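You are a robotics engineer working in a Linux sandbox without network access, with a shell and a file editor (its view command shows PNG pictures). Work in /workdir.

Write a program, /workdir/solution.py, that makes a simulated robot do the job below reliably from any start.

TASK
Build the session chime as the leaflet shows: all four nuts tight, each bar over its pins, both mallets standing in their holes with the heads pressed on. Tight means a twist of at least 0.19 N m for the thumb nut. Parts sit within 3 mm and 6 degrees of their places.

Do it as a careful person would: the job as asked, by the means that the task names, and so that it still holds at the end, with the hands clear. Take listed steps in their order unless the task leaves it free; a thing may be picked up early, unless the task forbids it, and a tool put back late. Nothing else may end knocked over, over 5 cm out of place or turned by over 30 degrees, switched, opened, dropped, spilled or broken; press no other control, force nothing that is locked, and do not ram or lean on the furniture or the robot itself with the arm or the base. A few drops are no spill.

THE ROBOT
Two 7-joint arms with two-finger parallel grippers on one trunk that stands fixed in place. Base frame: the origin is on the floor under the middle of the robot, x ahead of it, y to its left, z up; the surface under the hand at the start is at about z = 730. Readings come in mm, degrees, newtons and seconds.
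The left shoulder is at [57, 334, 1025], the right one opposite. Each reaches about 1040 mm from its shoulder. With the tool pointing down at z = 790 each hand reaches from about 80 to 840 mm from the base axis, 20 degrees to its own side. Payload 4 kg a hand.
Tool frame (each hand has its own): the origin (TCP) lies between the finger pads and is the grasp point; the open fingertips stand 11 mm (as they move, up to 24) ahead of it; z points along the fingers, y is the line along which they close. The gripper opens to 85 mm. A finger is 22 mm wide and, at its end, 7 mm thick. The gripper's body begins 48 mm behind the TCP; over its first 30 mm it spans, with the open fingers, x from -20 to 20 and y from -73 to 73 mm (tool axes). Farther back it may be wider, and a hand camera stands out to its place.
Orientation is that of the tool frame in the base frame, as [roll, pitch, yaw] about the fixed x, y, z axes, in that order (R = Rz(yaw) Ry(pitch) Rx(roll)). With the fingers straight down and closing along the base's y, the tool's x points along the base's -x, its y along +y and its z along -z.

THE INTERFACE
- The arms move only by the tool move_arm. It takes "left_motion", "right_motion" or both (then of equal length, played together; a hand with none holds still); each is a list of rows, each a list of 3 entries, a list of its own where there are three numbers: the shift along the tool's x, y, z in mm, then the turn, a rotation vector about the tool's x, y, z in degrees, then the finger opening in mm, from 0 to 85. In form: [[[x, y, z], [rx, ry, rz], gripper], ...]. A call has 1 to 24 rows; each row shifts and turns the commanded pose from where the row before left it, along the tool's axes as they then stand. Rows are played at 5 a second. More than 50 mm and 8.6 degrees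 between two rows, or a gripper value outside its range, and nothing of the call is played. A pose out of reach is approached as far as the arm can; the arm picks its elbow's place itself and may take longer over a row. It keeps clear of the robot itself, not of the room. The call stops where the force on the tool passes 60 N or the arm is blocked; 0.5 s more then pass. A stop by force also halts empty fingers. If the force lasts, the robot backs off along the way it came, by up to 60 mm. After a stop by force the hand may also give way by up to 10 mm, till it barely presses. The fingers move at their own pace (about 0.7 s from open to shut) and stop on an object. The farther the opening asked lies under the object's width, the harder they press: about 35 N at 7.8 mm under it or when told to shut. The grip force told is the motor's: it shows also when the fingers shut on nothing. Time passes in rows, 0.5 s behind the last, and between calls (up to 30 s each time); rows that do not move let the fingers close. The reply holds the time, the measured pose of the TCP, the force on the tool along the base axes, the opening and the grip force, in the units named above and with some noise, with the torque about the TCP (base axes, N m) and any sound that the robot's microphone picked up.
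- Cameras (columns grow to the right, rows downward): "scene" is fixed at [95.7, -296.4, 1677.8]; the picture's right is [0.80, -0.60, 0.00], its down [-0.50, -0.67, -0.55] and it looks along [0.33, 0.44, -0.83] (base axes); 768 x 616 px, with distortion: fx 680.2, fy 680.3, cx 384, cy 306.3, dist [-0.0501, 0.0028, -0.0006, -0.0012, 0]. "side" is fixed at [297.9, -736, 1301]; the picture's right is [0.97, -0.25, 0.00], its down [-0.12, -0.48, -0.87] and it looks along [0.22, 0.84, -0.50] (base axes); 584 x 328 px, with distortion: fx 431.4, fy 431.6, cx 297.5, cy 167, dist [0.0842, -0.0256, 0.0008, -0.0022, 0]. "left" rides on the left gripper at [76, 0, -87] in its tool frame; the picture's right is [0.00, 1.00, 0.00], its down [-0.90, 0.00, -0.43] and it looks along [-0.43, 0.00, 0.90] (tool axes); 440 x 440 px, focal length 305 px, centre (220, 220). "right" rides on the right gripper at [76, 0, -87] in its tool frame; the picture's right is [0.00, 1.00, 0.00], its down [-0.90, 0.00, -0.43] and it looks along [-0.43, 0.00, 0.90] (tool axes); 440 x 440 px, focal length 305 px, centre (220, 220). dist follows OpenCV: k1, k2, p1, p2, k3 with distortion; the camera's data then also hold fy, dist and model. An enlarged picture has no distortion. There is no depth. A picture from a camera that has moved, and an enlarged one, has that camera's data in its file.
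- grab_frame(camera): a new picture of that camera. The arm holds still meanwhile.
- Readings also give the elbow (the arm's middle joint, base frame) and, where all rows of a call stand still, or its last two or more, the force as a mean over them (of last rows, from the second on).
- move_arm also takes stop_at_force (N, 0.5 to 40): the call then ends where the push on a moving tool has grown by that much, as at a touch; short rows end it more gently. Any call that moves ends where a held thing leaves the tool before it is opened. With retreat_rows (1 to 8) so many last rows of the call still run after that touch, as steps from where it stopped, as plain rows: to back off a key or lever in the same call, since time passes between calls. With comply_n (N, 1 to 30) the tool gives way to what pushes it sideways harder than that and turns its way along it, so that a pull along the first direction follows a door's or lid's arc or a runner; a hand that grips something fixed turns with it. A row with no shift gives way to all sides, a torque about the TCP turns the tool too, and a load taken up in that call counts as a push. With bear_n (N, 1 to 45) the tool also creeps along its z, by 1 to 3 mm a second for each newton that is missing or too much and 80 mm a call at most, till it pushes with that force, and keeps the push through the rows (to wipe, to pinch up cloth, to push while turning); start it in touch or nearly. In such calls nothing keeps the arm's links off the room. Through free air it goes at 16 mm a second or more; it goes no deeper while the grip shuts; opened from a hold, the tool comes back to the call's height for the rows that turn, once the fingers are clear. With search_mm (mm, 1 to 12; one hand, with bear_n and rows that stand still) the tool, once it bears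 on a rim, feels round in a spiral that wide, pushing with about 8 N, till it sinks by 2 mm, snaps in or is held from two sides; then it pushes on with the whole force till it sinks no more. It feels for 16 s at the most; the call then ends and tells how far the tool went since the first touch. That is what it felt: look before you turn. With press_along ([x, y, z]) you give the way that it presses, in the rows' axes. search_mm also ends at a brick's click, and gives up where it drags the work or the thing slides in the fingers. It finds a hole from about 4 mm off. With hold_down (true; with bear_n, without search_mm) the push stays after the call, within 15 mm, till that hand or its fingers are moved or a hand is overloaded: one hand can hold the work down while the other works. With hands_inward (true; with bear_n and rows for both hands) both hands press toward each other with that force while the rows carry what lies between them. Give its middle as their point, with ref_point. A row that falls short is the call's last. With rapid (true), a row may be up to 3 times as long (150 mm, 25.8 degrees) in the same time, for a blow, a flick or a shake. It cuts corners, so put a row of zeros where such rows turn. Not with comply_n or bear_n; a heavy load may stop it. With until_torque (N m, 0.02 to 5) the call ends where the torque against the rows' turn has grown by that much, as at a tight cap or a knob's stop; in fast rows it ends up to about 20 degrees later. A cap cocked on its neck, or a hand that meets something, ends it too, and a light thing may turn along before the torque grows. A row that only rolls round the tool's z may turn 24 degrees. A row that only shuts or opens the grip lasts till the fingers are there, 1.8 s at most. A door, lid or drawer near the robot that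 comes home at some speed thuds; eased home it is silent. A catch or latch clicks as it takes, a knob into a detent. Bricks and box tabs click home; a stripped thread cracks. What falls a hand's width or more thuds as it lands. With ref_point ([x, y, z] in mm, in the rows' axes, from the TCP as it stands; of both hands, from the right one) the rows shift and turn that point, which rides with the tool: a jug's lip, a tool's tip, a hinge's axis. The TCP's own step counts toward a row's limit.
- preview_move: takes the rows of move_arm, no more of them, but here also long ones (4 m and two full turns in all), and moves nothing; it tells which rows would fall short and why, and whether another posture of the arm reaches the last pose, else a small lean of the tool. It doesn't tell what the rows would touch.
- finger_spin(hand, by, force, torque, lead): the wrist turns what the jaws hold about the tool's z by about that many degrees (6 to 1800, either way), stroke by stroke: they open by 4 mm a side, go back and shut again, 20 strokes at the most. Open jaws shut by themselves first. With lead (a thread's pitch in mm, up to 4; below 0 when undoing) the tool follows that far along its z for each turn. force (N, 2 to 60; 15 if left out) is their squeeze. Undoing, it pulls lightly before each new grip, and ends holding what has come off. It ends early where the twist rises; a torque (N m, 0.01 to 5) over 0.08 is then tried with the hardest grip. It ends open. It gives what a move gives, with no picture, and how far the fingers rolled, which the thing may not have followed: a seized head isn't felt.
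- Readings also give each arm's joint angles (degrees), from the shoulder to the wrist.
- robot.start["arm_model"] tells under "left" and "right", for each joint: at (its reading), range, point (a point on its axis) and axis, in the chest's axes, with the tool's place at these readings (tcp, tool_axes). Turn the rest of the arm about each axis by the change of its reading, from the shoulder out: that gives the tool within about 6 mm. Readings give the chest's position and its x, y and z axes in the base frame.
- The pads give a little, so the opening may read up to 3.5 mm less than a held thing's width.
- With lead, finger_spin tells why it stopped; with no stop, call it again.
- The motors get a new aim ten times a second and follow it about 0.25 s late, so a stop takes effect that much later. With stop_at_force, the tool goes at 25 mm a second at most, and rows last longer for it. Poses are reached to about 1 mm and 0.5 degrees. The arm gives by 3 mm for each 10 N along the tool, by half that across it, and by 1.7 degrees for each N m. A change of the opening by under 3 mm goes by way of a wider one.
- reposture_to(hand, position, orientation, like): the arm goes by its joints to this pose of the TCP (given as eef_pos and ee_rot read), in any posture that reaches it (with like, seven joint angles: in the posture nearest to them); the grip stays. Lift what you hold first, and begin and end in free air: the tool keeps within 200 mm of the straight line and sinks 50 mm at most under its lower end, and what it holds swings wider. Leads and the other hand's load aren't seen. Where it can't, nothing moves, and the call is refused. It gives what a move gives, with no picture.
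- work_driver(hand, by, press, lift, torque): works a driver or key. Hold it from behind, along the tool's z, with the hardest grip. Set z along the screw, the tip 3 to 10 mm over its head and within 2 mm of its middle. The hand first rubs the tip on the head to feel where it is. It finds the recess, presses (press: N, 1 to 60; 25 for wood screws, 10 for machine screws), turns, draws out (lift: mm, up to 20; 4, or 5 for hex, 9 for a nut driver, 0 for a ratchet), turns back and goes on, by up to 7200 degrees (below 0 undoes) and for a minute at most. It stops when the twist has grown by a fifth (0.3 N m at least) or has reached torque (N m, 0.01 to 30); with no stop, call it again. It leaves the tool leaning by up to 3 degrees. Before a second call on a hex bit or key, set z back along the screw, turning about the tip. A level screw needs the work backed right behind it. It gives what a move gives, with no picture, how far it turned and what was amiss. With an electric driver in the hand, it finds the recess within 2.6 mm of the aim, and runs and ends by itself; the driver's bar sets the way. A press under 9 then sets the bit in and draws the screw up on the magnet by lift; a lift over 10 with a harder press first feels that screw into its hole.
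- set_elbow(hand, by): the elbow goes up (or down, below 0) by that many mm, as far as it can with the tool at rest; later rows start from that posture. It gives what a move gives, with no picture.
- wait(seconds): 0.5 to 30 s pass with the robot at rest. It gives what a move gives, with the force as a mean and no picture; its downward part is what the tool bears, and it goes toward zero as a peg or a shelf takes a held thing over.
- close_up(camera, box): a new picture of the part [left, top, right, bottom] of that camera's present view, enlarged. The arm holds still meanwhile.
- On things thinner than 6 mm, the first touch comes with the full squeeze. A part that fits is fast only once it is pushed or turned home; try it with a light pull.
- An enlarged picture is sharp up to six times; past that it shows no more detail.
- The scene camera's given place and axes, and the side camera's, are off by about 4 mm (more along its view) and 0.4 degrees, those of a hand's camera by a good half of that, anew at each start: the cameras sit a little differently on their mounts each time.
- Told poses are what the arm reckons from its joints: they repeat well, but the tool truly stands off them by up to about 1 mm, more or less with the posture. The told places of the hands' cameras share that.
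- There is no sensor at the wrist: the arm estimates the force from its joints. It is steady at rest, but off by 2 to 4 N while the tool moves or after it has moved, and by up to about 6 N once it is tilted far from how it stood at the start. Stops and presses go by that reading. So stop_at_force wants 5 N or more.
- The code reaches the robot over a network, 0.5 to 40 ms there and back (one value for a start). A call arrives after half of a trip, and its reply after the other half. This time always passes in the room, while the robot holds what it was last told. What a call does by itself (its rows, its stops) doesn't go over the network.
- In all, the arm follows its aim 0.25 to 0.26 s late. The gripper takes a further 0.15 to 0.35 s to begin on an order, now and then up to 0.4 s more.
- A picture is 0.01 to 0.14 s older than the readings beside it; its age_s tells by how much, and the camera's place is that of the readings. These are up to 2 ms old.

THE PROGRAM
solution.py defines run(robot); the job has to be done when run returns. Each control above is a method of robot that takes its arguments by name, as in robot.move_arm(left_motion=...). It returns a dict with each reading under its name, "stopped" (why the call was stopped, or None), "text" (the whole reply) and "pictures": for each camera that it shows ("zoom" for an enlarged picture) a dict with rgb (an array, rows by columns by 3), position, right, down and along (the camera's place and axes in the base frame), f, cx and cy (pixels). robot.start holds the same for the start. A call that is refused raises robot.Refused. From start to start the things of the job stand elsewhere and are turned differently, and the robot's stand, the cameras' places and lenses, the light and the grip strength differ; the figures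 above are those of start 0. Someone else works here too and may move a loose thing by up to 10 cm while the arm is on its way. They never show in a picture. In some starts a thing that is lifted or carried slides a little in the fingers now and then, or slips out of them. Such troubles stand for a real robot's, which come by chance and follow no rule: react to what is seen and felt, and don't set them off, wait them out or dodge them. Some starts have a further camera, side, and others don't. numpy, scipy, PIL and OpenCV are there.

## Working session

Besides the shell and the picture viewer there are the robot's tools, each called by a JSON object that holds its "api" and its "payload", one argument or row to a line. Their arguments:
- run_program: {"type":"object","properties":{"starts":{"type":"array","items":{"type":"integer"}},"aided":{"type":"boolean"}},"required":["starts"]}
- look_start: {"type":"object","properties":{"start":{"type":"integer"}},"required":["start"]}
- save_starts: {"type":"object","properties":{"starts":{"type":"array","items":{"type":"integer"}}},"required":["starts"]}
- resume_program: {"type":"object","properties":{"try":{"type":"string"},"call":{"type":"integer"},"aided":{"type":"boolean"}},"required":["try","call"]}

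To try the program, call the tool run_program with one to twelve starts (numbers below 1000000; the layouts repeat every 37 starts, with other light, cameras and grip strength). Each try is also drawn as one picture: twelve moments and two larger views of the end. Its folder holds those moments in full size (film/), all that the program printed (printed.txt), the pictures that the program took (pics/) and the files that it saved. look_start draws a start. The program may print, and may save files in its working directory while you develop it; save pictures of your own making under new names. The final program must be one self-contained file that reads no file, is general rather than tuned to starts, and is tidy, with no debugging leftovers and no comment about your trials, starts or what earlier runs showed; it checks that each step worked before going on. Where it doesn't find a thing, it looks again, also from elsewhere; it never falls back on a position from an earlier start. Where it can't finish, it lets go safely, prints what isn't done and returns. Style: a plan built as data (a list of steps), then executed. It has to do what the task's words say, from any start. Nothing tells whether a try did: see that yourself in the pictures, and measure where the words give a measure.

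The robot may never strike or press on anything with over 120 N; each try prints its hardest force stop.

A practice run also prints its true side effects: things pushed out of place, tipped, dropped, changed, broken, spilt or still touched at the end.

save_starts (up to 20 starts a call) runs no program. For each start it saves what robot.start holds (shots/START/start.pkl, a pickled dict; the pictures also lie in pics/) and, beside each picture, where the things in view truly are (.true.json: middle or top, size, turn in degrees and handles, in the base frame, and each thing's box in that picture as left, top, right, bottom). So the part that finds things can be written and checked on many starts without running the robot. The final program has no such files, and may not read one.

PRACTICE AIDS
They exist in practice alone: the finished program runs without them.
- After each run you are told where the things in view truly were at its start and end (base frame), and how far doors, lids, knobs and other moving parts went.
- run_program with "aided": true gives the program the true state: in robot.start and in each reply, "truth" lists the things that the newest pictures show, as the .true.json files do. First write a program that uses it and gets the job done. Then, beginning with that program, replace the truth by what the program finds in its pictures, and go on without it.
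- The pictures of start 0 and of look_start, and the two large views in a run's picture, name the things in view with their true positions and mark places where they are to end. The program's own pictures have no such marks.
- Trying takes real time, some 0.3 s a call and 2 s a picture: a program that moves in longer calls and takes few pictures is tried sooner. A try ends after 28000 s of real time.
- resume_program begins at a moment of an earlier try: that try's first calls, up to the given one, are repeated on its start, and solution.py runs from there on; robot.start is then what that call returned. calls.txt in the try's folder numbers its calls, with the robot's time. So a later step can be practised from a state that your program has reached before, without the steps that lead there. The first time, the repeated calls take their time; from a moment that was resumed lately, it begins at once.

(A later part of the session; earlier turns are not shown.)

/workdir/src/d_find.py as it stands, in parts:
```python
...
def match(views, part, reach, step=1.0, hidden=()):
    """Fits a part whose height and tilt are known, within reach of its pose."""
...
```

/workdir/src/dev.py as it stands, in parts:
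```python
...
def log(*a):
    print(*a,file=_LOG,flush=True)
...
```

{"api": "run_program", "payload": {
  "starts": [1,3,4,5,7,17]
}}

```text
start 1: the program ran to its end; ended at 766 s after 424 calls; force stops 0; side effects: none; picture: runs/014_start1/film.png
truly, at the start (base frame, mm): sound box middle [471.0, 42.0, 758.0], turned 95.0 degrees; pin rail middle [618.0, 106.0, 743.0], turned -74.0 degrees; pin rail middle [730.0, 101.0, 743.0], turned -88.0 degrees; red bar middle [586.0, 354.0, 747.0], turned -2.0 degrees; orange bar middle [712.0, 350.0, 747.0], turned -2.0 degrees; yellow bar middle [502.0, 357.0, 747.0], turned -2.0 degrees; green bar middle [754.0, 349.0, 747.0], turned -2.0 degrees; blue bar middle [628.0, 353.0, 747.0], turned -2.0 degrees; purple bar middle [544.0, 355.0, 747.0], turned -2.0 degrees; pink bar middle [345.0, 303.0, 733.0], turned 172.0 degrees; mallet stick middle [641.0, -168.0, 809.0], turned 85.0 degrees; mallet stick middle [691.0, -172.0, 809.0], turned 85.0 degrees; thumb nut middle [566.0, -239.0, 737.0], turned -169.0 degrees; thumb nut middle [781.0, -271.0, 737.0], turned -111.0 degrees; thumb nut middle [484.0, -344.0, 737.0], turned 159.0 degrees; thumb nut middle [402.0, -230.0, 737.0], turned 135.0 degrees
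truly, at the end (base frame, mm): sound box middle [471.0, 42.0, 758.0], turned 95.0 degrees; pin rail middle [438.0, 19.0, 779.0], turned -88.0 degrees; pin rail middle [509.0, 26.0, 779.0], turned -82.0 degrees; red bar middle [483.0, -85.0, 783.0], turned -85.0 degrees; orange bar middle [480.0, -50.0, 783.0], turned -85.0 degrees; yellow bar middle [477.0, -14.0, 783.0], turned -85.0 degrees; green bar middle [473.0, 22.0, 783.0], turned -85.0 degrees; blue bar middle [471.0, 58.0, 783.0], turned -85.0 degrees; purple bar middle [466.0, 94.0, 783.0], turned -85.0 degrees; pink bar middle [463.0, 130.0, 783.0], turned 95.0 degrees; mallet stick middle [486.0, 212.0, 815.0], turned 159.0 degrees; mallet stick middle [426.0, 206.0, 815.0], turned 155.0 degrees; thumb nut middle [529.0, -118.0, 791.0], turned 126.0 degrees; thumb nut middle [781.0, -271.0, 737.0], turned -111.0 degrees; thumb nut middle [443.0, -126.0, 791.0], turned 59.0 degrees; thumb nut middle [487.0, 171.0, 791.0], turned 4.0 degrees
#133 thumb nut 2: the box is not where it was
#139 thumb nut 2: the box is not where it was
#145 thumb nut 2: the box is not where it was
#145 not done: thumb nut 2
#378 mallet head 1: the right arm did not get there (out of reach)
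#379 mallet head 1: the right arm did not get there (out of reach)
#380 mallet head 1: the right arm did not get there (out of reach)
#380 not done: mallet head 1
#381 mallet head 2: the right arm did not get there (out of reach)
#402 mallet head 2: the right arm did not get there (out of reach)
#421 mallet head 2: no head can be gripped
#421 not done: mallet head 2
fitted 14 real 1063 s cpu 52 elbows 354 -363 rss 402

start 3: the program ran to its end; ended at 203 s after 93 calls; force stops 0; side effects: none; picture: runs/014_start3/film.png
truly, at the start (base frame, mm): sound box middle [641.0, 132.0, 758.0], turned -90.0 degrees; pin rail middle [765.0, 165.0, 743.0], turned -89.0 degrees; pin rail middle [826.0, 109.0, 743.0], turned -96.0 degrees; red bar middle [656.0, 419.0, 747.0], turned 5.0 degrees; orange bar middle [781.0, 430.0, 747.0], turned 5.0 degrees; yellow bar middle [572.0, 411.0, 747.0], turned 5.0 degrees; green bar middle [823.0, 433.0, 747.0], turned 5.0 degrees; blue bar middle [698.0, 422.0, 747.0], turned 5.0 degrees; purple bar middle [614.0, 415.0, 747.0], turned 5.0 degrees; pink bar middle [1001.0, 412.0, 733.0], turned -22.0 degrees; mallet stick middle [644.0, -154.0, 809.0], turned 78.0 degrees; mallet stick middle [693.0, -164.0, 809.0], turned 78.0 degrees; thumb nut middle [513.0, 144.0, 737.0], turned -155.0 degrees; thumb nut middle [448.0, -95.0, 737.0], turned -149.0 degrees; thumb nut middle [839.0, -109.0, 737.0], turned -52.0 degrees; thumb nut middle [773.0, -188.0, 737.0], turned -89.0 degrees
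truly, at the end (base frame, mm): sound box middle [641.0, 132.0, 758.0], turned -90.0 degrees; pin rail middle [678.0, 151.0, 779.0], turned -93.0 degrees; pin rail middle [832.0, 108.0, 743.0], turned -98.0 degrees; red bar middle [656.0, 419.0, 747.0], turned 5.0 degrees; orange bar middle [781.0, 430.0, 747.0], turned 5.0 degrees; yellow bar middle [572.0, 411.0, 747.0], turned 5.0 degrees; green bar middle [823.0, 433.0, 747.0], turned 5.0 degrees; blue bar middle [698.0, 422.0, 747.0], turned 5.0 degrees; purple bar middle [614.0, 415.0, 747.0], turned 5.0 degrees; pink bar middle [1001.0, 412.0, 733.0], turned -22.0 degrees; mallet stick middle [644.0, -154.0, 809.0], turned 78.0 degrees; mallet stick middle [693.0, -164.0, 809.0], turned 78.0 degrees; thumb nut middle [513.0, 144.0, 737.0], turned -155.0 degrees; thumb nut middle [448.0, -95.0, 737.0], turned -149.0 degrees; thumb nut middle [839.0, -109.0, 737.0], turned -52.0 degrees; thumb nut middle [773.0, -188.0, 737.0], turned -89.0 degrees
#78 rail 2: the fingers did not close on the part
#91 rail 2: no rail can be gripped
#91 rail 2: no rail can be gripped
#91 not done: rail 2
fitted 1 real 213 s cpu 29 elbows 352 -357 rss 403

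start 4: the program ran to its end; ended at 753 s after 417 calls; force stops 0; side effects: none; picture: runs/014_start4/film.png
truly, at the start (base frame, mm): sound box middle [470.0, 9.0, 758.0], turned 172.0 degrees; pin rail middle [714.0, -53.0, 743.0], turned -85.0 degrees; pin rail middle [770.0, -29.0, 743.0], turned -89.0 degrees; red bar middle [696.0, 252.0, 747.0], turned 6.0 degrees; orange bar middle [821.0, 265.0, 747.0], turned 6.0 degrees; yellow bar middle [612.0, 243.0, 747.0], turned 6.0 degrees; green bar middle [863.0, 269.0, 747.0], turned 6.0 degrees; blue bar middle [737.0, 256.0, 747.0], turned 6.0 degrees; purple bar middle [654.0, 247.0, 747.0], turned 6.0 degrees; pink bar middle [486.0, 168.0, 733.0], turned -148.0 degrees; mallet stick middle [645.0, -316.0, 809.0], turned 86.0 degrees; mallet stick middle [695.0, -319.0, 809.0], turned 86.0 degrees; thumb nut middle [548.0, -151.0, 737.0], turned 153.0 degrees; thumb nut middle [430.0, -204.0, 737.0], turned 144.0 degrees; thumb nut middle [486.0, -269.0, 737.0], turned -38.0 degrees; thumb nut middle [590.0, -199.0, 737.0], turned -4.0 degrees
truly, at the end (base frame, mm): sound box middle [470.0, 9.0, 758.0], turned 172.0 degrees; pin rail middle [484.0, -28.0, 779.0], turned 169.0 degrees; pin rail middle [494.0, 42.0, 779.0], turned 175.0 degrees; red bar middle [595.0, -8.0, 783.0], turned -8.0 degrees; orange bar middle [561.0, -4.0, 783.0], turned -8.0 degrees; yellow bar middle [525.0, 2.0, 783.0], turned -8.0 degrees; green bar middle [489.0, 7.0, 783.0], turned -8.0 degrees; blue bar middle [454.0, 12.0, 783.0], turned -8.0 degrees; purple bar middle [418.0, 17.0, 783.0], turned -8.0 degrees; pink bar middle [382.0, 21.0, 783.0], turned 172.0 degrees; mallet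 stick middle [307.0, 62.0, 815.0], turned 161.0 degrees; mallet stick middle [299.0, 2.0, 815.0], turned -179.0 degrees; thumb nut middle [340.0, -1.0, 791.0], turned 109.0 degrees; thumb nut middle [348.0, 54.0, 791.0], turned 35.0 degrees; thumb nut middle [486.0, -269.0, 737.0], turned -38.0 degrees; thumb nut middle [627.0, -56.0, 791.0], turned -162.0 degrees
#103 thumb nut 1: the nut is not where it was
#162 thumb nut 2: the box is not where it was
#168 thumb nut 2: the box is not where it was
#174 thumb nut 2: the box is not where it was
#174 not done: thumb nut 2
#410 mallet head 1: the right arm did not get there (out of reach)
#411 mallet head 1: the right arm did not get there (out of reach)
#412 mallet head 1: the right arm did not get there (out of reach)
#412 not done: mallet head 1
#413 mallet head 2: the right arm did not get there (out of reach)
#414 mallet head 2: the right arm did not get there (out of reach)
#415 mallet head 2: the right arm did not get there (out of reach)
#415 not done: mallet head 2
fitted 14 real 1005 s cpu 56 elbows 356 -367 rss 410

start 5: the program crashed; ended at 683 s after 399 calls; force stops 0; side effects: none; picture: runs/014_start5/film.png
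truly, at the start (base frame, mm): sound box middle [563.0, -33.0, 758.0], turned -89.0 degrees; pin rail middle [659.0, -67.0, 743.0], turned -92.0 degrees; pin rail middle [715.0, 10.0, 743.0], turned -86.0 degrees; red bar middle [568.0, 255.0, 747.0], turned 2.0 degrees; orange bar middle [694.0, 259.0, 747.0], turned 2.0 degrees; yellow bar middle [484.0, 253.0, 747.0], turned 2.0 degrees; green bar middle [736.0, 260.0, 747.0], turned 2.0 degrees; blue bar middle [610.0, 256.0, 747.0], turned 2.0 degrees; purple bar middle [526.0, 254.0, 747.0], turned 2.0 degrees; pink bar middle [827.0, 329.0, 733.0], turned -143.0 degrees; mallet stick middle [589.0, -323.0, 809.0], turned 93.0 degrees; mallet stick middle [639.0, -320.0, 809.0], turned 93.0 degrees; thumb nut middle [467.0, 14.0, 737.0], turned 158.0 degrees; thumb nut middle [351.0, -327.0, 737.0], turned 130.0 degrees; thumb nut middle [440.0, -388.0, 737.0], turned -177.0 degrees; thumb nut middle [376.0, 10.0, 737.0], turned -62.0 degrees
truly, at the end (base frame, mm): sound box middle [563.0, -32.0, 758.0], turned -90.0 degrees; pin rail middle [598.0, -13.0, 779.0], turned -93.0 degrees; pin rail middle [527.0, -13.0, 779.0], turned -87.0 degrees; red bar middle [562.0, 95.0, 783.0], turned 91.0 degrees; orange bar middle [563.0, 59.0, 783.0], turned 91.0 degrees; yellow bar middle [562.0, 22.0, 783.0], turned 91.0 degrees; green bar middle [562.0, -12.0, 783.0], turned 90.0 degrees; blue bar middle [563.0, -49.0, 783.0], turned 91.0 degrees; purple bar middle [563.0, -85.0, 783.0], turned 90.0 degrees; pink bar middle [564.0, -122.0, 783.0], turned -90.0 degrees; mallet stick middle [594.0, -200.0, 815.0], turned 77.0 degrees; mallet stick middle [534.0, -201.0, 815.0], turned 152.0 degrees; thumb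 nut middle [605.0, 133.0, 791.0], turned 31.0 degrees; thumb nut middle [536.0, -159.0, 791.0], turned 34.0 degrees; thumb nut middle [591.0, -159.0, 791.0], turned 40.0 degrees; thumb nut middle [518.0, 132.0, 791.0], turned 148.0 degrees
#393 mallet head 1: the right arm did not get there (out of reach)
#394 mallet head 1: the right arm did not get there (out of reach)
#395 mallet head 1: the right arm did not get there (out of reach)
#395 not done: mallet head 1
#396 mallet head 2: the right arm did not get there (out of reach)
#397 mallet head 2: the right arm did not get there (out of reach)
#398 mallet head 2: the right arm did not get there (out of reach)
#398 not done: mallet head 2
Traceback (most recent call last):
  File "solution.py", line 1829, in run
    builder.park(arm)
    ~~~~~~~~~~~~^^^^^
  File "solution.py", line 1295, in park
    self.move(arm, arm.ready)
    ~~~~~~~~~^^^^^^^^^^^^^^^^
  File "solution.py", line 1315, in move
    arm.go(*goals, opening=opening, step=30 if load else ROW_SHIFT)
    ~~~~~~^^^^^^^^^^^^^^^^^^^^^^^^^^^^^^^^^^^^^^^^^^^^^^^^^^^^^^^^^
  File "solution.py", line 293, in go
    self.come_to(self.route(goals, step))
    ~~~~~~~~~~~~^^^^^^^^^^^^^^^^^^^^^^^^^
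  File "solution.py", line 287, in come_to
    raise Trouble(f"the {self.name} arm did not get there ({self.stopped or 'out of reach'})")
<run_path>.Trouble: the right arm did not get there (out of reach)

start 7: the program crashed; ended at 779 s after 446 calls; force stops 0; side effects: none; picture: runs/014_start7/film.png
truly, at the start (base frame, mm): sound box middle [537.0, -34.0, 758.0], turned -90.0 degrees; pin rail middle [673.0, 34.0, 743.0], turned -88.0 degrees; pin rail middle [721.0, -62.0, 743.0], turned -90.0 degrees; red bar middle [529.0, 303.0, 747.0], turned -3.0 degrees; orange bar middle [655.0, 298.0, 747.0], turned -3.0 degrees; yellow bar middle [445.0, 307.0, 747.0], turned -3.0 degrees; green bar middle [697.0, 296.0, 747.0], turned -3.0 degrees; blue bar middle [571.0, 302.0, 747.0], turned -3.0 degrees; purple bar middle [487.0, 305.0, 747.0], turned -3.0 degrees; pink bar middle [869.0, 180.0, 733.0], turned 84.0 degrees; mallet stick middle [630.0, -288.0, 809.0], turned 96.0 degrees; mallet stick middle [679.0, -283.0, 809.0], turned 96.0 degrees; thumb nut middle [623.0, -393.0, 737.0], turned -76.0 degrees; thumb nut middle [542.0, -278.0, 737.0], turned -69.0 degrees; thumb nut middle [315.0, -171.0, 737.0], turned -76.0 degrees; thumb nut middle [381.0, -58.0, 737.0], turned 34.0 degrees
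truly, at the end (base frame, mm): sound box middle [537.0, -34.0, 758.0], turned -90.0 degrees; pin rail middle [573.0, -15.0, 779.0], turned -94.0 degrees; pin rail middle [502.0, -15.0, 779.0], turned -87.0 degrees; red bar middle [538.0, 92.0, 783.0], turned 90.0 degrees; orange bar middle [538.0, 57.0, 783.0], turned 90.0 degrees; yellow bar middle [537.0, 20.0, 783.0], turned 90.0 degrees; green bar middle [537.0, -16.0, 783.0], turned 90.0 degrees; blue bar middle [538.0, -51.0, 783.0], turned 90.0 degrees; purple bar middle [537.0, -88.0, 783.0], turned 90.0 degrees; mallet stick middle [506.0, -202.0, 815.0], turned 61.0 degrees; mallet stick middle [567.0, -203.0, 815.0], turned 151.0 degrees; thumb nut middle [564.0, -161.0, 791.0], turned 128.0 degrees; thumb nut middle [509.0, -161.0, 791.0], turned 134.0 degrees; thumb nut middle [582.0, 130.0, 791.0], turned 86.0 degrees; thumb nut middle [495.0, 131.0, 791.0], turned -98.0 degrees; mallet head middle [567.0, -203.0, 888.0], turned 53.0 degrees
#330 pink bar: no pink bar can be gripped
#330 pink bar: no pink bar can be gripped
#330 pink bar: no pink bar can be gripped
#330 not done: pink bar
#379 mallet head 1: the head is not where it was
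#399 mallet head 1: the head is not where it was
#425 mallet head 1: cannot tell how the part lies in the hand
#425 not done: mallet head 1
#443 mallet head 2: the right arm did not get there (out of reach)
#444 mallet head 2: the right arm did not get there (out of reach)
#445 mallet head 2: the right arm did not get there (out of reach)
#445 not done: mallet head 2
Traceback (most recent call last):
  File "solution.py", line 1829, in run
    builder.park(arm)
    ~~~~~~~~~~~~^^^^^
  File "solution.py", line 1295, in park
    self.move(arm, arm.ready)
    ~~~~~~~~~^^^^^^^^^^^^^^^^
  File "solution.py", line 1315, in move
    arm.go(*goals, opening=opening, step=30 if load else ROW_SHIFT)
    ~~~~~~^^^^^^^^^^^^^^^^^^^^^^^^^^^^^^^^^^^^^^^^^^^^^^^^^^^^^^^^^
  File "solution.py", line 293, in go
    self.come_to(self.route(goals, step))
    ~~~~~~~~~~~~^^^^^^^^^^^^^^^^^^^^^^^^^
  File "solution.py", line 287, in come_to
    raise Trouble(f"the {self.name} arm did not get there ({self.stopped or 'out of reach'})")
<run_path>.Trouble: the right arm did not get there (out of reach)

start 17: the program crashed; ended at 800 s after 433 calls; force stops 0; side effects: none; picture: runs/014_start17/film.png
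truly, at the start (base frame, mm): sound box middle [506.0, 29.0, 758.0], turned 95.0 degrees; pin rail middle [662.0, 29.0, 743.0], turned 72.0 degrees; pin rail middle [762.0, 5.0, 743.0], turned -94.0 degrees; red bar middle [557.0, 359.0, 747.0], turned -4.0 degrees; orange bar middle [682.0, 350.0, 747.0], turned -4.0 degrees; yellow bar middle [473.0, 365.0, 747.0], turned -4.0 degrees; green bar middle [724.0, 347.0, 747.0], turned -4.0 degrees; blue bar middle [598.0, 356.0, 747.0], turned -4.0 degrees; purple bar middle [515.0, 362.0, 747.0], turned -4.0 degrees; pink bar middle [946.0, 246.0, 733.0], turned 141.0 degrees; mallet stick middle [685.0, -219.0, 809.0], turned 95.0 degrees; mallet stick middle [735.0, -215.0, 809.0], turned 95.0 degrees; thumb nut middle [680.0, -297.0, 737.0], turned 79.0 degrees; thumb nut middle [565.0, -234.0, 737.0], turned -75.0 degrees; thumb nut middle [732.0, -308.0, 737.0], turned -16.0 degrees; thumb nut middle [733.0, -360.0, 737.0], turned -173.0 degrees
truly, at the end (base frame, mm): sound box middle [506.0, 29.0, 758.0], turned 95.0 degrees; pin rail middle [472.0, 7.0, 779.0], turned 92.0 degrees; pin rail middle [543.0, 13.0, 779.0], turned -82.0 degrees; red bar middle [517.0, -98.0, 783.0], turned -85.0 degrees; orange bar middle [514.0, -61.0, 783.0], turned -85.0 degrees; yellow bar middle [511.0, -26.0, 783.0], turned -85.0 degrees; green bar middle [508.0, 10.0, 783.0], turned -85.0 degrees; blue bar middle [504.0, 45.0, 783.0], turned -85.0 degrees; purple bar middle [502.0, 82.0, 783.0], turned -85.0 degrees; pink bar middle [499.0, 118.0, 783.0], turned 95.0 degrees; mallet stick middle [523.0, 198.0, 816.0], turned 176.0 degrees; mallet stick middle [462.0, 195.0, 815.0], turned 155.0 degrees; thumb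 nut middle [680.0, -297.0, 737.0], turned 79.0 degrees; thumb nut middle [563.0, -131.0, 791.0], turned 155.0 degrees; thumb nut middle [476.0, -138.0, 791.0], turned -73.0 degrees; thumb nut middle [733.0, -360.0, 737.0], turned -173.0 degrees
#115 thumb nut 1: the box is not where it was
#121 thumb nut 1: the box is not where it was
#127 thumb nut 1: the box is not where it was
#127 not done: thumb nut 1
#129 thumb nut 2: the box is not where it was
#135 thumb nut 2: the box is not where it was
#141 thumb nut 2: the box is not where it was
#141 not done: thumb nut 2
#389 mallet head 1: the right arm did not get there (out of reach)
#403 mallet head 1: the stick is not where it was
#416 mallet head 1: the stick is not where it was
#416 not done: mallet head 1
#423 mallet head 2: the right arm did not get there (out of reach)
#428 mallet head 2: the left arm did not get there (out of reach)
#430 mallet head 2: the left arm did not get there (out of reach)
#430 not done: mallet head 2
Traceback (most recent call last):
  File "solution.py", line 1829, in run
    builder.park(arm)
    ~~~~~~~~~~~~^^^^^
  File "solution.py", line 1295, in park
    self.move(arm, arm.ready)
    ~~~~~~~~~^^^^^^^^^^^^^^^^
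  File "solution.py", line 1315, in move
    arm.go(*goals, opening=opening, step=30 if load else ROW_SHIFT)
    ~~~~~~^^^^^^^^^^^^^^^^^^^^^^^^^^^^^^^^^^^^^^^^^^^^^^^^^^^^^^^^^
  File "solution.py", line 293, in go
    self.come_to(self.route(goals, step))
    ~~~~~~~~~~~~^^^^^^^^^^^^^^^^^^^^^^^^^
  File "solution.py", line 287, in come_to
    raise Trouble(f"the {self.name} arm did not get there ({self.stopped or 'out of reach'})")
<run_path>.Trouble: the left arm did not get there (out of reach)
```

```bash
cd /workdir; cat > cx.py <<'E'
import sys,re
run,a,b=sys.argv[1],int(sys.argv[2]),int(sys.argv[3]);w=int(sys.argv[4]) if len(sys.argv)>4 else 210
n=0
for l in open(f'/workdir/runs/{run}/log.txt'):
    m=re.match(r'\s+#(\d+) ',l)
    if m: n=int(m.group(1))
    if a<=n<=b: print(l.rstrip().replace(', ',',').replace('np.float64','')[:w])
E
python3 cx.py 014_start5 386 394 400; echo; python3 cx.py 014_start1 372 379 400
```

```text
  #387 r [593.8,-201.3,946.7] yaw 15.7 tilt 0.7 F [0.2,-1.1,0.1] w 26.7 el [307,-265,1359] j [16,37,5,72,-3,72,4] tw 2
held 0.78 ([-0.0,-0.0,0.0],[-0.0,0.1,-0.0]) H [0.8,-0.1,6.0]
stick 0.79 ([-0.7,-1.0,-0.0],[-0.1,-0.0,0.0]) top [-0.8,-0.7,-0.0]
  #389 r [592.9,-200.5,919.7] yaw 15.7 tilt 0.7 F [0.9,0.0,0.1] w 26.7 el [315,-262,1353] j [16,39,5,75,-3,68,4] tw 2
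  #390 r [593.1,-199.8,910.0] yaw 15.7 tilt 0.5 F [0.2,1.8,0.7] w 26.7 el [317,-262,1351] j [16,39,4,76,-3,66,4] tw 2 {'stop_at_force': 7.0} stopped in row 13 (right hand): the force on the tool changed by as much as was asked; the
INSERT left -1.0 [-0.05  0.78]
  #391 r [595.3,-199.0,904.4] yaw 15.7 tilt 0.2 F [-0.9,0.0,16.0] w 26.7 el [318,-261,1350] j [16,39,4,76,-3,64,4] tw 1 {'bear_n': 16,'press_along': [0.008726535498373935,-1.22514845490862e-16,0.9999619230641713]}  heard: snap
PRESS left -0.6 an force: [-0.73,0.55,13.14]
right_moment: [-0.17,-0.11,0.1]
right_grip_width: 26.7
right_grasp_force: 32.0
right_joint angles: [16.1,39.4,4.4,76.4,-3.1,64.2,4.4]
right_elbow: [318.0,-261.1,1349.8]
right joints allow a turn about the tool's z of: [210.0,-210.0]
chest position: [-0.3,0.1,1024.7]
chest axes: [[1.0,0.0,0.0003],[0.0,1.0,-0.0001],[-0.0003,0.0001,1.0]]
heard: snap
  #392 r [595.2,-198.9,904.3] yaw 15.7 tilt 0.1 F [0.2,1.0,0.7] w 38.7 el [318,-261,1350] j [16,39,4,76,-3,64,4] tw 1
  #393 r [593.5,-200.3,920.8] yaw 15.7 tilt 0.4 F [-0.8,0.7,0.1] w 38.7 el [313,-263,1354] j [16,38,4,75,-3,67,4] tw 2
SHORT time_s: 664.3
left_eef_pos: [716.1,420.0,1283.7]
left_ee_rot: [-179.9,-59.6,0.1]
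left_ft_force: [2.0,-1.7,3.5]
left_mean force: [2.04,-1.71,3.32]
left_moment: [0.18,0.53,0.27]
left_grip_width: 44.7
left_grasp_force: 0.0
left_joint angles: [7.3,11.8,26.5,78.6,-33.1,35.8,32.8]
left_elbow: [149.0,325.0,1435.9]
right_eef_pos: [593.4,-200.3,920.4]
right_ee_rot: [180.0,0.4,15.7]
right_ft_force: [-0.8,0.7,0.1]
right_mean force: [-1.03,0.79,-0.21]
right_moment: [-0.16,-0.12,0.07]
right_grip_width: 38.7
right_grasp_force: 0.1
right_joint angles: [16.0,38.5,4.4,74.8,-2.9,67.2,4.3]
right_elbow: [312.9,-262.9,1353.9]
right joints allow a turn about the tool's z of: [210.0,-210.0]
chest position: [-0.0,-0.0,1024.7]
chest axes: [[1.0,0.0,0.0],[0.0,1.0,0.0],[0.0,0.0,1.0]]
NOTE mallet head 1: the right arm did not get there (out of reach)
GRIP mallet head 1 right ([502.9,-261.8,751.7],[0.0,-0.0,-0.0]) cost 13 tilt 13 roll 0 skew 0 bite 18.0 off 0 of 562
  way 3 z 930 margin 16
  #394 r [499.5,-284.1,823.9] yaw -90.7 tilt 13.0 F [0.4,1.2,-1.6] w 44.7 el [308,-289,1362] j [11,36,21,106,-35,48,-59] tw -74
SHORT time_s: 669.6
left_eef_pos: [716.1,420.0,1283.7]
left_ee_rot: [-179.9,-59.7,0.1]
left_ft_force: [0.3,-1.7,4.3]
left_mean force: [0.22,-1.74,4.16]
left_moment: [0.13,0.43,0.38]
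left_grip_width: 44.7
left_grasp_force: 0.0
left_joint angles: [7.3,11.8,26.5,78.6,-33.1,35.8,32.8]
left_elbow: [149.0,325.0,1435.9]
right_eef_pos: [499.4,-284.1,823.5]
right_ee_rot: [179.1,13.0,-90.8]
right_ft_force: [0.4,1.2,-1.6]
right_mean force: [0.93,1.3,-0.78]
right_moment: [-0.17,0.07,0.24]
right_grip_width: 44.7
right_grasp_force: 0.0
right_joint angles: [10.7,36.3,20.6,105.6,-34.6,47.8,-58.9]
right_elbow: [308.0,-288.8,1361.8]
right joints allow a turn about the tool's z of: [140.0,-320.0]
chest position: [-0.0,-0.0,1024.7]
chest axes: [[1.0,0.0,0.0],[0.0,1.0,0.0],[0.0,0.0,1.0]]
NOTE mallet head 1: the right arm did not get there (out of reach)
GRIP mallet head 1 right ([502.9,-261.8,751.7],[0.0,-0.0,-0.0]) cost 13 tilt 13 roll 0 skew 0 bite 18.0 off 0 of 562
  way 3 z 833 margin 16

  #373 r [485.7,210.6,920.7] yaw 80.3 tilt 5.0 F [0.3,-1.1,1.3] w 26.9 el [291,-64,1255] j [50,57,-2,38,-1,81,30] tw 30
  #374 r [485.1,210.0,919.4] yaw 80.3 tilt 5.0 F [1.5,0.3,0.1] w 26.9 el [291,-64,1256] j [50,57,-2,39,-1,80,30] tw 30
  #375 r [485.4,211.1,909.8] yaw 80.4 tilt 5.2 F [0.2,1.1,4.2] w 26.9 el [291,-64,1254] j [50,57,-2,40,-1,79,30] tw 30 {'stop_at_force': 7.0}
INSERT left -1.6 [0.35 0.88]
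  #376 r [486.3,212.4,903.8] yaw 80.4 tilt 5.7 F [0.9,0.4,15.5] w 26.9 el [291,-64,1256] j [50,57,-2,42,-1,77,30] tw 30 {'bear_n': 16,'press_along': [-0.08808191813171387,0.0035831165555878486,0.9961067899447261]}  heard: snap
PRESS left -1.6 n force: [0.76,0.66,12.89]
right_moment: [-0.02,0.03,0.14]
right_grip_width: 26.9
right_grasp_force: 26.6
right_joint angles: [49.9,56.8,-2.2,41.6,-0.8,76.6,29.6]
right_elbow: [291.1,-64.0,1255.9]
right joints allow a turn about the tool's z of: [220.0,-160.0]
chest position: [-0.2,-0.1,1024.7]
chest axes: [[1.0,0.0,0.0002],[0.0,1.0,0.0001],[-0.0002,-0.0001,1.0]]
heard: snap
  #377 r [486.3,212.3,904.2] yaw 80.4 tilt 5.7 F [0.1,1.6,-1.0] w 38.9 el [291,-65,1256] j [50,57,-2,42,-1,77,30] tw 30
  #378 r [484.5,208.4,916.8] yaw 80.4 tilt 4.9 F [1.4,0.0,-2.2] w 38.9 el [291,-65,1257] j [50,57,-2,40,-1,80,30] tw 30
SHORT time_s: 662.4
left_eef_pos: [715.3,418.7,1284.0]
left_ee_rot: [-179.8,-59.8,-0.3]
left_ft_force: [0.3,0.8,-0.6]
left_mean force: [0.05,0.69,-0.83]
left_moment: [0.3,0.04,0.07]
left_grip_width: 44.7
left_grasp_force: 0.1
left_joint angles: [-9.9,11.4,4.1,78.2,-23.1,33.4,26.1]
left_elbow: [140.9,350.0,1437.1]
right_eef_pos: [484.4,208.8,915.6]
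right_ee_rot: [-179.8,-4.9,80.4]
right_ft_force: [1.4,0.0,-2.2]
right_mean force: [1.01,-0.59,-2.1]
right_moment: [0.08,0.0,0.08]
right_grip_width: 38.9
right_grasp_force: 0.0
right_joint angles: [49.8,56.6,-2.2,39.5,-0.7,79.8,29.5]
right_elbow: [290.9,-65.1,1256.9]
right joints allow a turn about the tool's z of: [220.0,-160.0]
chest position: [-0.0,-0.0,1024.7]
chest axes: [[1.0,0.0,0.0],[0.0,1.0,0.0],[0.0,0.0,1.0]]
NOTE mallet head 1: the right arm did not get there (out of reach)
GRIP mallet head 1 right ([636.8,-271.0,751.7],[0.0,0.0,-0.0]) cost 19 tilt 5 roll 0 skew 0 bite 18.0 off 0 of 401
  way 3 z 930 margin 16
  #379 r [627.0,-272.2,825.3] yaw -13.4 tilt 4.6 F [1.6,0.5,-0.8] w 44.7 el [350,-244,1317] j [18,46,19,83,-15,50,-9] tw -23
SHORT time_s: 667.6
left_eef_pos: [715.3,418.8,1284.0]
left_ee_rot: [-179.8,-59.8,-0.3]
left_ft_force: [2.4,-0.2,-1.1]
left_mean force: [2.1,-0.15,-1.14]
left_moment: [0.33,0.18,0.36]
left_grip_width: 44.7
left_grasp_force: 0.1
left_joint angles: [-9.9,11.4,4.1,78.2,-23.1,33.4,26.1]
left_elbow: [140.9,350.0,1437.1]
right_eef_pos: [626.9,-271.8,824.1]
right_ee_rot: [179.2,-4.5,-13.4]
right_ft_force: [1.6,0.5,-0.8]
right_mean force: [1.37,0.06,-0.44]
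right_moment: [0.13,0.12,0.01]
right_grip_width: 44.7
right_grasp_force: 0.0
right_joint angles: [17.7,45.7,18.8,82.6,-14.6,50.1,-9.0]
right_elbow: [350.0,-243.9,1317.1]
right joints allow a turn about the tool's z of: [200.0,-230.0]
chest position: [-0.0,-0.0,1024.7]
chest axes: [[1.0,0.0,0.0],[0.0,1.0,0.0],[0.0,0.0,1.0]]
NOTE mallet head 1: the right arm did not get there (out of reach)
GRIP mallet head 1 right ([636.8,-271.0,751.7],[0.0,0.0,-0.0]) cost 19 tilt 5 roll 0 skew 0 bite 18.0 off 0 of 401
  way 3 z 835 margin 16
```

```bash
cd /workdir; for s in 1 3 4 5 7 17; do echo == $s; grep -h "box check" runs/014_start$s/log.txt | awk '{printf "%s ",$3}'; echo; grep -h "^sight" runs/014_start$s/log.txt | awk '{printf "%s ",substr($2,2)}'; echo;  grep -h "^held" runs/014_start$s/log.txt | awk '{printf "%s ",substr($2,2)}'; echo; grep -h "^PLACED" runs/014_start$s/log.txt | grep -o " [01]\.[0-9][0-9] " | tr -d '\n'; echo; grep -h "^INSERT" runs/014_start$s/log.txt | awk '{printf "%s ",$3}'; echo; done
```

```text
== 1
0.89 0.85 0.59 0.49 0.48 0.49 0.61 0.83 0.82 0.79 0.77 0.76 0.77 0.76 0.72 0.73 0.70 
.84 .88 .91 .84 .89 .94 .98 .94 .95 .97 .90 .96 .90 .92 .95 .92 .92 .94 .93 .91 .93 .91 .84 .90 .86 .91 .92 .95 .95 .95 .91 .92 .91 .87 .94 .91 .80 .87 .87 .88 .87 .91 .88 .77 .80 .81 .84 .76 
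.92 .93 .93 .91 .96 .98 .97 .96 .96 .96 .94 .97 .97 .89 .91 .89 .94 .90 .90 .87 .92 .91 .94 .84 .92 .84 .90 .94 .81 .92 .89 .85 .75 .69 .72 
 0.88  0.89  0.91  0.94  0.95  0.95  0.94  0.89  0.94  0.97  0.90  0.87  0.89  0.89 
0.3 0.2 -0.1 -0.5 0.8 0.7 0.3 0.9 0.6 0.8 0.5 0.7 -1.0 -0.6 -1.6 -0.7 
== 3
0.96 
.94 .92 .94 .82 .86 .84 
.94 .96 
 0.94 
-0.0 
== 4
0.90 0.75 0.75 0.70 0.41 0.47 0.47 0.74 0.53 0.91 0.81 0.74 0.76 0.76 0.82 0.71 0.85 0.87 
.93 .94 .93 .86 .89 .87 .96 .09 .96 .95 .96 .91 .94 .95 .99 .97 .97 .98 .96 .97 .84 .94 .93 .96 .96 .98 .96 .95 .93 .96 .97 .98 .95 .95 .93 .92 .85 .97 .87 .87 .90 .85 .88 .91 .85 .79 .82 
.90 .90 .88 .88 .79 .98 .97 .98 .91 .95 .91 .96 .98 .93 .95 .93 .96 .95 .96 .90 .88 .82 .92 .88 .89 .90 .91 .88 .91 .87 .92 .87 .82 .85 
 0.92  0.89  0.95  0.93  0.93  0.93  0.86  0.93  0.93  0.96  0.90  0.90  0.86  0.84 
0.1 4.4 1.6 -0.5 0.0 -0.0 1.1 1.6 1.0 1.0 1.4 1.0 0.1 -0.9 -0.4 -1.4 
== 5
0.92 0.83 0.62 0.67 0.68 0.69 0.79 0.77 0.75 0.72 0.73 0.77 0.52 0.83 0.84 
.94 .95 .94 .88 .91 .92 .90 .93 .98 .90 .90 .94 .95 .92 .96 .95 .94 .97 .96 .96 .96 .95 .95 .96 .94 .96 .91 .91 .92 .90 .97 .94 .95 .92 .95 .95 .94 .91 .90 .89 .89 .90 .85 .90 .91 .85 .77 .69 
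.93 .94 .93 .94 .94 .94 .95 .96 .96 .97 .98 .97 .95 .88 .95 .92 .84 .91 .81 .87 .92 .94 .77 .92 .86 .91 .95 .93 .93 .90 .72 .78 
 0.96  0.93  0.96  0.95  0.96  0.94  0.93  0.94  0.90  0.92  0.93  0.92  0.91  0.89  0.86 
0.3 0.4 0.5 -0.1 -0.1 -0.4 0.9 0.6 2.2 0.4 0.7 0.5 0.2 -0.2 0.2 -1.0 
== 7
0.91 0.84 0.61 0.55 0.64 0.59 0.83 0.81 0.70 0.71 0.66 0.72 0.85 0.85 
.87 .92 .89 .91 .93 .93 .93 .96 .98 .97 .95 .93 .98 .95 .97 .96 .90 .94 .96 .93 .94 .92 .94 .97 .96 .95 .95 .92 .97 .95 .94 .94 .86 .90 .96 .93 .93 .90 .92 .87 .89 .86 .82 .87 .86 .84 .05 .68 .42 .77 .61 .54 
.88 .88 .94 .97 .96 .93 .96 .94 .93 .94 .94 .94 .94 .91 .89 .90 .91 .89 .85 .83 .87 .89 .94 .78 .90 .90 .90 .82 .92 .52 .29 .71 .74 
 0.88  0.93  0.90  0.96  0.91  0.94  0.95  0.92  0.88  0.89  0.95  0.95  0.88  0.88 
0.5 0.3 0.4 0.6 -0.5 -0.1 0.8 1.0 1.6 0.5 0.8 0.9 -1.1 -0.7 5.1 -1.4 
== 17
0.91 0.79 0.49 0.50 0.48 0.45 0.48 0.48 0.72 0.66 0.81 0.81 0.77 0.78 0.74 0.74 0.73 0.67 0.70 
.85 .86 .85 .77 .78 .79 .96 .92 .94 .92 .93 .96 .89 .89 .89 .89 .93 .96 .85 .83 .83 .89 .92 .90 .91 .95 .93 .84 .94 .93 .77 .90 .92 .81 .87 .84 .84 .87 .85 .81 .81 .83 .79 .74 .85 
.87 .88 .87 .81 .96 .96 .96 .96 .94 .94 .95 .95 .95 .94 .86 .87 .90 .88 .84 .80 .73 .84 .71 .84 .70 .93 .91 .91 .94 .86 .96 .89 .76 .71 .75 .69 .69 .56 .77 .69 
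 0.90  0.80  0.88  0.90  0.93  0.89  0.90  0.94  0.93  0.91  0.94  0.85  0.86 
0.1 0.6 0.4 -0.8 0.4 0.1 2.1 0.2 1.1 0.8 0.0 -0.1 -0.2 -0.6 8.2 -0.6 
```

```bash
cd /workdir; grep -n -E "^ ?(391|392|393)[ .:]" runs/014_start5/calls.txt | cut -c1-600; python3 cx.py 014_start3 68 93 230; python3 cx.py 014_start1 128 133
```

```text
391:391 660.7 s move_arm
392:392 662.6 s move_arm
393:393 664.3 s move_arm
  #68 l [806.1,114.9,828.2] yaw -96.4 tilt 13.2 F [0.0,-1.3,-0.9] w 28.8 el [446,245,1168] j [13,70,-14,28,13,70,77] tw -80
sight 0.82 ([-0.1,-0.2,0.4],[-0.0,-0.0,0.1])
  #70 l [815.9,112.2,782.6] yaw -96.4 tilt 13.1 F [-0.7,-2.4,0.4] w 28.8 el [457,240,1132] j [14,75,-13,24,13,68,77] tw -80
sight 0.86 ([-0.2,0.3,0.2],[0.0,-0.0,-0.0])
  #72 l [814.7,111.4,782.1] yaw -96.5 tilt 12.7 F [-1.2,-1.0,-1.3] w 28.8 el [457,237,1128] j [14,76,-13,23,14,69,77] tw -80
  #73 l [815.8,112.2,784.0] yaw -96.5 tilt 12.7 F [-1.4,-1.3,-1.5] w 28.8 el [457,238,1128] j [14,76,-13,22,13,69,77] tw -80
  #74 l [821.0,110.6,761.3] yaw -96.5 tilt 12.7 F [-1.2,-1.8,-1.0] w 28.8 el [462,234,1104] j [14,79,-13,19,13,70,78] tw -80 {'stop_at_force': 7.0}
sight 0.84 ([-0.3,0.1,-0.0],[0.0,-0.0,0.0])
  #76 l [823.7,110.1,769.4] yaw -96.3 tilt 13.3 F [-1.9,-1.3,6.4] w 4.8 el [461,234,1107] j [14,79,-13,18,13,70,78] tw -80
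  #77 l [823.5,110.1,769.3] yaw -96.4 tilt 13.2 F [-1.6,-2.1,-0.8] w 28.8 el [461,234,1108] j [14,79,-13,19,13,70,78] tw -80
  #78 l [815.8,111.2,784.5] yaw -96.5 tilt 13.1 F [0.0,-1.7,-1.7] w 28.8 el [456,238,1132] j [14,76,-13,24,13,68,77] tw -80
NOTE rail 2: the fingers did not close on the part
  way 3 z 1007 margin 16
  #79 l [707.9,109.3,1007.1] yaw -116.7 tilt 19.9 F [0.3,-1.0,-0.8] w 84.9 el [331,284,1343] j [11,41,-18,59,16,62,89] tw -97
  way 3 z 1021 margin 16
  #81 l [752.5,129.0,1020.6] yaw -16.7 tilt 19.9 F [-0.5,-2.9,0.6] w 84.9 el [350,249,1318] j [17,46,2,45,-2,69,1] tw 0
  way 3 z 1021 margin 16
  #83 l [728.4,171.4,1007.4] yaw 83.4 tilt 20.0 F [-0.4,-1.8,-0.9] w 84.9 el [317,231,1343] j [22,41,21,59,-18,63,-86] tw 96
glimpse 0.61 ([628.4,147.1,754.0],[0.0,0.0,90.0])
glimpse 0.47 ([828.4,111.1,754.0],[0.0,0.0,82.0])
glimpse 0.44 ([634.4,165.1,772.0],[0.0,0.0,90.0])
glimpse 0.30 ([816.4,95.1,772.0],[0.0,0.0,82.0])
glimpse 0.26 ([624.4,5.1,738.0],[0.0,0.0,92.0])
glimpse 0.19 ([684.4,-26.9,788.0],[0.0,0.0,96.0])
  way 3 z 1008 margin 16
  #85 l [645.5,151.0,1006.9] yaw -89.3 tilt 3.7 F [-1.2,-1.7,-0.1] w 84.9 el [340,284,1336] j [10,42,-16,52,11,82,66] tw -72
  #86 l [626.8,145.7,942.2] yaw -128.1 tilt 0.1 F [-0.3,-1.1,-1.0] w 84.9 el [359,295,1319] j [8,46,-23,60,17,77,100] tw -110
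  way 3 z 943 margin 16
  #88 l [630.6,145.8,942.8] yaw -18.4 tilt 0.2 F [-0.8,-0.7,-0.9] w 84.9 el [341,243,1326] j [18,44,1,59,-1,76,1] tw -0
  way 3 z 943 margin 16
  #90 l [628.6,149.9,943.0] yaw 91.7 tilt 0.1 F [-0.2,-0.8,-0.9] w 84.9 el [324,190,1321] j [29,45,26,61,-18,78,-98] tw 110
LOCATE rail 0.60 ([631.3,127.4,755.3],[-96.4,-96.1,46.5]) middle [636.  127.4 759. ] tilt 128
NOTE rail 2: no rail can be gripped
NOTE rail 2: no rail can be gripped
NOTE not done: rail 2
  way 3 z 1080 margin 16
  #92 l [500.3,333.8,1080.0] yaw 0.2 tilt 0.1 F [-0.4,-1.2,-0.6] w 84.9 el [187,317,1426] j [8,18,12,79,-4,83,4] tw 0
  #93 l [715.1,419.4,1285.5] yaw -0.1 tilt 59.9 F [-0.5,-2.0,-1.0] w 84.9 el [142,344,1437] j [-6,11,10,78,-26,34,28] tw -23
  #128 r [566.2,-239.1,757.3] yaw -34.3 tilt 0.2 F [-0.2,1.1,-0.3] w 23.9 el [363,-251,1306] j [16,48,9,93,-10,40,-36] tw -45
  #129 r [566.3,-239.0,769.7] yaw -34.3 tilt 0.2 F [0.5,-0.2,-0.8] w 23.9 el [356,-252,1313] j [16,47,9,92,-10,42,-36] tw -45
  #130 r [566.6,-238.8,787.4] yaw -34.3 tilt 0.2 F [0.0,-0.9,-2.1] w 23.9 el [348,-253,1322] j [16,45,9,92,-9,44,-37] tw -45
held 0.97 ([0.1,-0.1,0.2],[0.6,-0.2,-0.0]) H [0.1,0.1,12.4]
  way 3 z 838 margin 16
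  #132 r [430.1,165.4,839.4] yaw 50.1 tilt 0.6 F [-0.7,-0.9,-0.6] w 23.9 el [284,-81,1280] j [49,53,-10,63,9,65,-9] tw -4
held 0.96 ([-0.1,-0.0,0.2],[0.2,0.2,0.0]) H [-0.0,0.1,12.6]
box check 0.49 ([0.0,-0.4,-0.2],[-0.0,0.0,0.1])
NOTE thumb nut 2: the box is not where it was
  way 3 z 995 margin 16
```

```bash
cd /workdir; cat > solution.py <<'E'
import numpy as np
STD=('time_s','left_','right_','chest','right joints','left joints')
def p(tag,r):
    print(tag,r['time_s'],r['left_eef_pos'],r['left_ee_rot'],r['left_ft_force'],r['left_grip_width'],[l for l in r['text'].split('\n') if not l.startswith(STD)])
def run(robot):
    Z=[0,0,0]
    p('start',robot.start)
    p('hold',robot.move_arm(left_motion=[[Z,Z,29]]*3))
    p('w20',robot.move_arm(left_motion=[[Z,Z,22]]))
    robot.close_up(camera='left',box=[120,120,320,320])
    p('w0',robot.move_arm(left_motion=[[Z,Z,0]]))
    robot.close_up(camera='left',box=[120,120,320,320])
    p('open',robot.move_arm(left_motion=[[Z,Z,40]]))
    p('hold',robot.move_arm(left_motion=[[Z,Z,40]]*3))
    p('tiny',robot.move_arm(left_motion=[[[0,0,-0.1],Z,40],[Z,Z,40],[Z,Z,40]]))
    p('bear',robot.move_arm(left_motion=[[Z,Z,40]]*12,bear_n=16))
    p('open',robot.move_arm(left_motion=[[Z,Z,44]]))
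    p('hold',robot.move_arm(left_motion=[[Z,Z,44]]*3))
    p('back20',robot.move_arm(left_motion=[[[0,0,-20],Z,44],[Z,Z,44],[Z,Z,44]]))
    p('back20',robot.move_arm(left_motion=[[[0,0,-20],Z,44],[Z,Z,44],[Z,Z,44]]))
E
```

```text
(no output)
```

{"api": "resume_program", "payload": {
  "try": "014_start3",
  "call": 74
}}

```text
start 3: the program ran to its end; ended at 171 s after 13 calls; force stops 0; side effects: none; picture: runs/015_start3/film.png
truly, at the start (base frame, mm): sound box middle [641.0, 132.0, 758.0], turned -90.0 degrees; pin rail middle [765.0, 165.0, 743.0], turned -89.0 degrees; pin rail middle [826.0, 109.0, 743.0], turned -96.0 degrees; red bar middle [656.0, 419.0, 747.0], turned 5.0 degrees; orange bar middle [781.0, 430.0, 747.0], turned 5.0 degrees; yellow bar middle [572.0, 411.0, 747.0], turned 5.0 degrees; green bar middle [823.0, 433.0, 747.0], turned 5.0 degrees; blue bar middle [698.0, 422.0, 747.0], turned 5.0 degrees; purple bar middle [614.0, 415.0, 747.0], turned 5.0 degrees; pink bar middle [1001.0, 412.0, 733.0], turned -22.0 degrees; mallet stick middle [644.0, -154.0, 809.0], turned 78.0 degrees; mallet stick middle [693.0, -164.0, 809.0], turned 78.0 degrees; thumb nut middle [513.0, 144.0, 737.0], turned -155.0 degrees; thumb nut middle [448.0, -95.0, 737.0], turned -149.0 degrees; thumb nut middle [839.0, -109.0, 737.0], turned -52.0 degrees; thumb nut middle [773.0, -188.0, 737.0], turned -89.0 degrees
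truly, at the end (base frame, mm): sound box middle [641.0, 132.0, 758.0], turned -90.0 degrees; pin rail middle [678.0, 151.0, 779.0], turned -93.0 degrees; pin rail middle [832.0, 108.0, 743.0], turned -97.0 degrees; red bar middle [656.0, 419.0, 747.0], turned 5.0 degrees; orange bar middle [781.0, 430.0, 747.0], turned 5.0 degrees; yellow bar middle [572.0, 411.0, 747.0], turned 5.0 degrees; green bar middle [823.0, 433.0, 747.0], turned 5.0 degrees; blue bar middle [698.0, 422.0, 747.0], turned 5.0 degrees; purple bar middle [614.0, 415.0, 747.0], turned 5.0 degrees; pink bar middle [1001.0, 412.0, 733.0], turned -22.0 degrees; mallet stick middle [644.0, -154.0, 809.0], turned 78.0 degrees; mallet stick middle [693.0, -164.0, 809.0], turned 78.0 degrees; thumb nut middle [513.0, 144.0, 737.0], turned -155.0 degrees; thumb nut middle [448.0, -95.0, 737.0], turned -149.0 degrees; thumb nut middle [839.0, -109.0, 737.0], turned -52.0 degrees; thumb nut middle [773.0, -188.0, 737.0], turned -89.0 degrees
start 154.9 [820.7, 110.6, 761.0] [-167.5, -2.1, -96.7] [-1.2, -1.8, -1.0] 28.8 []
hold 156.1 [820.8, 110.6, 761.4] [-167.5, -2.1, -96.7] [-1.4, -1.5, -0.6] 28.8 []
w20 157.2 [820.8, 110.6, 761.4] [-167.5, -2.1, -96.7] [-1.0, -2.2, -0.6] 22.1 []
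w0 158.6 [823.3, 109.7, 769.3] [-166.9, -2.1, -96.6] [-2.4, -1.9, 4.6] 4.8 []
open 160.4 [823.2, 109.7, 769.2] [-166.9, -2.1, -96.6] [-1.9, -2.1, -1.7] 40.0 []
hold 161.5 [823.2, 109.7, 769.3] [-166.9, -2.1, -96.6] [-1.8, -2.0, -2.0] 40.0 []
tiny 162.6 [820.7, 110.3, 761.3] [-166.9, -2.1, -96.6] [0.0, -1.5, -1.7] 40.0 []
bear 165.6 [823.7, 109.5, 757.2] [-167.2, -1.8, -96.6] [-8.5, 0.5, 15.0] 40.7 []
open 167.2 [824.3, 109.6, 757.3] [-167.3, -1.7, -96.6] [-0.4, -2.6, 1.7] 43.9 []
hold 168.3 [824.2, 109.6, 757.2] [-167.3, -1.7, -96.6] [-0.1, -1.9, 1.6] 43.9 []
back20 169.5 [820.1, 109.9, 763.2] [-167.3, -1.8, -96.6] [-1.5, -0.9, -1.1] 43.9 []
back20 170.6 [815.9, 111.7, 782.7] [-167.4, -2.2, -96.5] [-0.3, -0.9, -1.6] 43.9 []
```

```bash
cd /workdir
cat > solution.py <<'E'
import numpy as np
STD=('time_s','left_','right_','chest','right joints','left joints')
def p(tag,r):
    print(tag,r['left_eef_pos'],r['left_ee_rot'],r['left_ft_force'],r['left_grip_width'],r['left_grasp_force'],[l[:60] for l in r['text'].split('\n') if not l.startswith(STD)])
def run(robot):
    Z=[0,0,0]
    m=lambda rows,**k: robot.move_arm(left_motion=rows,**k)
    p('down2',m([[[0,0,2.2],Z,29],[Z,Z,29]]))
    robot.close_up(camera='left',box=[120,120,320,320])
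    p('w0',m([[Z,Z,0]]))
    robot.close_up(camera='left',box=[120,120,320,320])
    p('lift',m([[[0,-0.7,-3],Z,0]]*4+[[Z,Z,0]]))
    robot.close_up(camera='left',box=[120,120,320,320])
E
```

```text
(no output)
```

{"api": "resume_program", "payload": {
  "try": "014_start3",
  "call": 74
}}

```text
start 3: the program ran to its end; ended at 159 s after 6 calls; force stops 0; side effects: chime rail1 is still touched; picture: runs/016_start3/film.png
truly, at the start (base frame, mm): sound box middle [641.0, 132.0, 758.0], turned -90.0 degrees; pin rail middle [765.0, 165.0, 743.0], turned -89.0 degrees; pin rail middle [826.0, 109.0, 743.0], turned -96.0 degrees; red bar middle [656.0, 419.0, 747.0], turned 5.0 degrees; orange bar middle [781.0, 430.0, 747.0], turned 5.0 degrees; yellow bar middle [572.0, 411.0, 747.0], turned 5.0 degrees; green bar middle [823.0, 433.0, 747.0], turned 5.0 degrees; blue bar middle [698.0, 422.0, 747.0], turned 5.0 degrees; purple bar middle [614.0, 415.0, 747.0], turned 5.0 degrees; pink bar middle [1001.0, 412.0, 733.0], turned -22.0 degrees; mallet stick middle [644.0, -154.0, 809.0], turned 78.0 degrees; mallet stick middle [693.0, -164.0, 809.0], turned 78.0 degrees; thumb nut middle [513.0, 144.0, 737.0], turned -155.0 degrees; thumb nut middle [448.0, -95.0, 737.0], turned -149.0 degrees; thumb nut middle [839.0, -109.0, 737.0], turned -52.0 degrees; thumb nut middle [773.0, -188.0, 737.0], turned -89.0 degrees
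truly, at the end (base frame, mm): sound box middle [641.0, 132.0, 758.0], turned -90.0 degrees; pin rail middle [678.0, 151.0, 779.0], turned -93.0 degrees; pin rail middle [826.0, 109.0, 755.0], turned -96.0 degrees; red bar middle [656.0, 419.0, 747.0], turned 5.0 degrees; orange bar middle [781.0, 430.0, 747.0], turned 5.0 degrees; yellow bar middle [572.0, 411.0, 747.0], turned 5.0 degrees; green bar middle [823.0, 433.0, 747.0], turned 5.0 degrees; blue bar middle [698.0, 422.0, 747.0], turned 5.0 degrees; purple bar middle [614.0, 415.0, 747.0], turned 5.0 degrees; pink bar middle [1001.0, 412.0, 733.0], turned -22.0 degrees; mallet stick middle [644.0, -154.0, 809.0], turned 78.0 degrees; mallet stick middle [693.0, -164.0, 809.0], turned 78.0 degrees; thumb nut middle [513.0, 144.0, 737.0], turned -155.0 degrees; thumb nut middle [448.0, -95.0, 737.0], turned -149.0 degrees; thumb nut middle [839.0, -109.0, 737.0], turned -52.0 degrees; thumb nut middle [773.0, -188.0, 737.0], turned -89.0 degrees
down2 [821.5, 109.6, 758.9] [-167.5, -2.1, -96.7] [-1.3, -1.6, 0.4] 28.8 0.2 []
w0 [821.6, 109.7, 759.1] [-167.4, -2.1, -96.7] [-0.9, -2.0, 0.2] 20.7 39.8 []
lift [821.2, 109.8, 771.0] [-167.5, -2.1, -96.7] [-0.6, -2.0, -2.7] 20.7 40.0 []
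```

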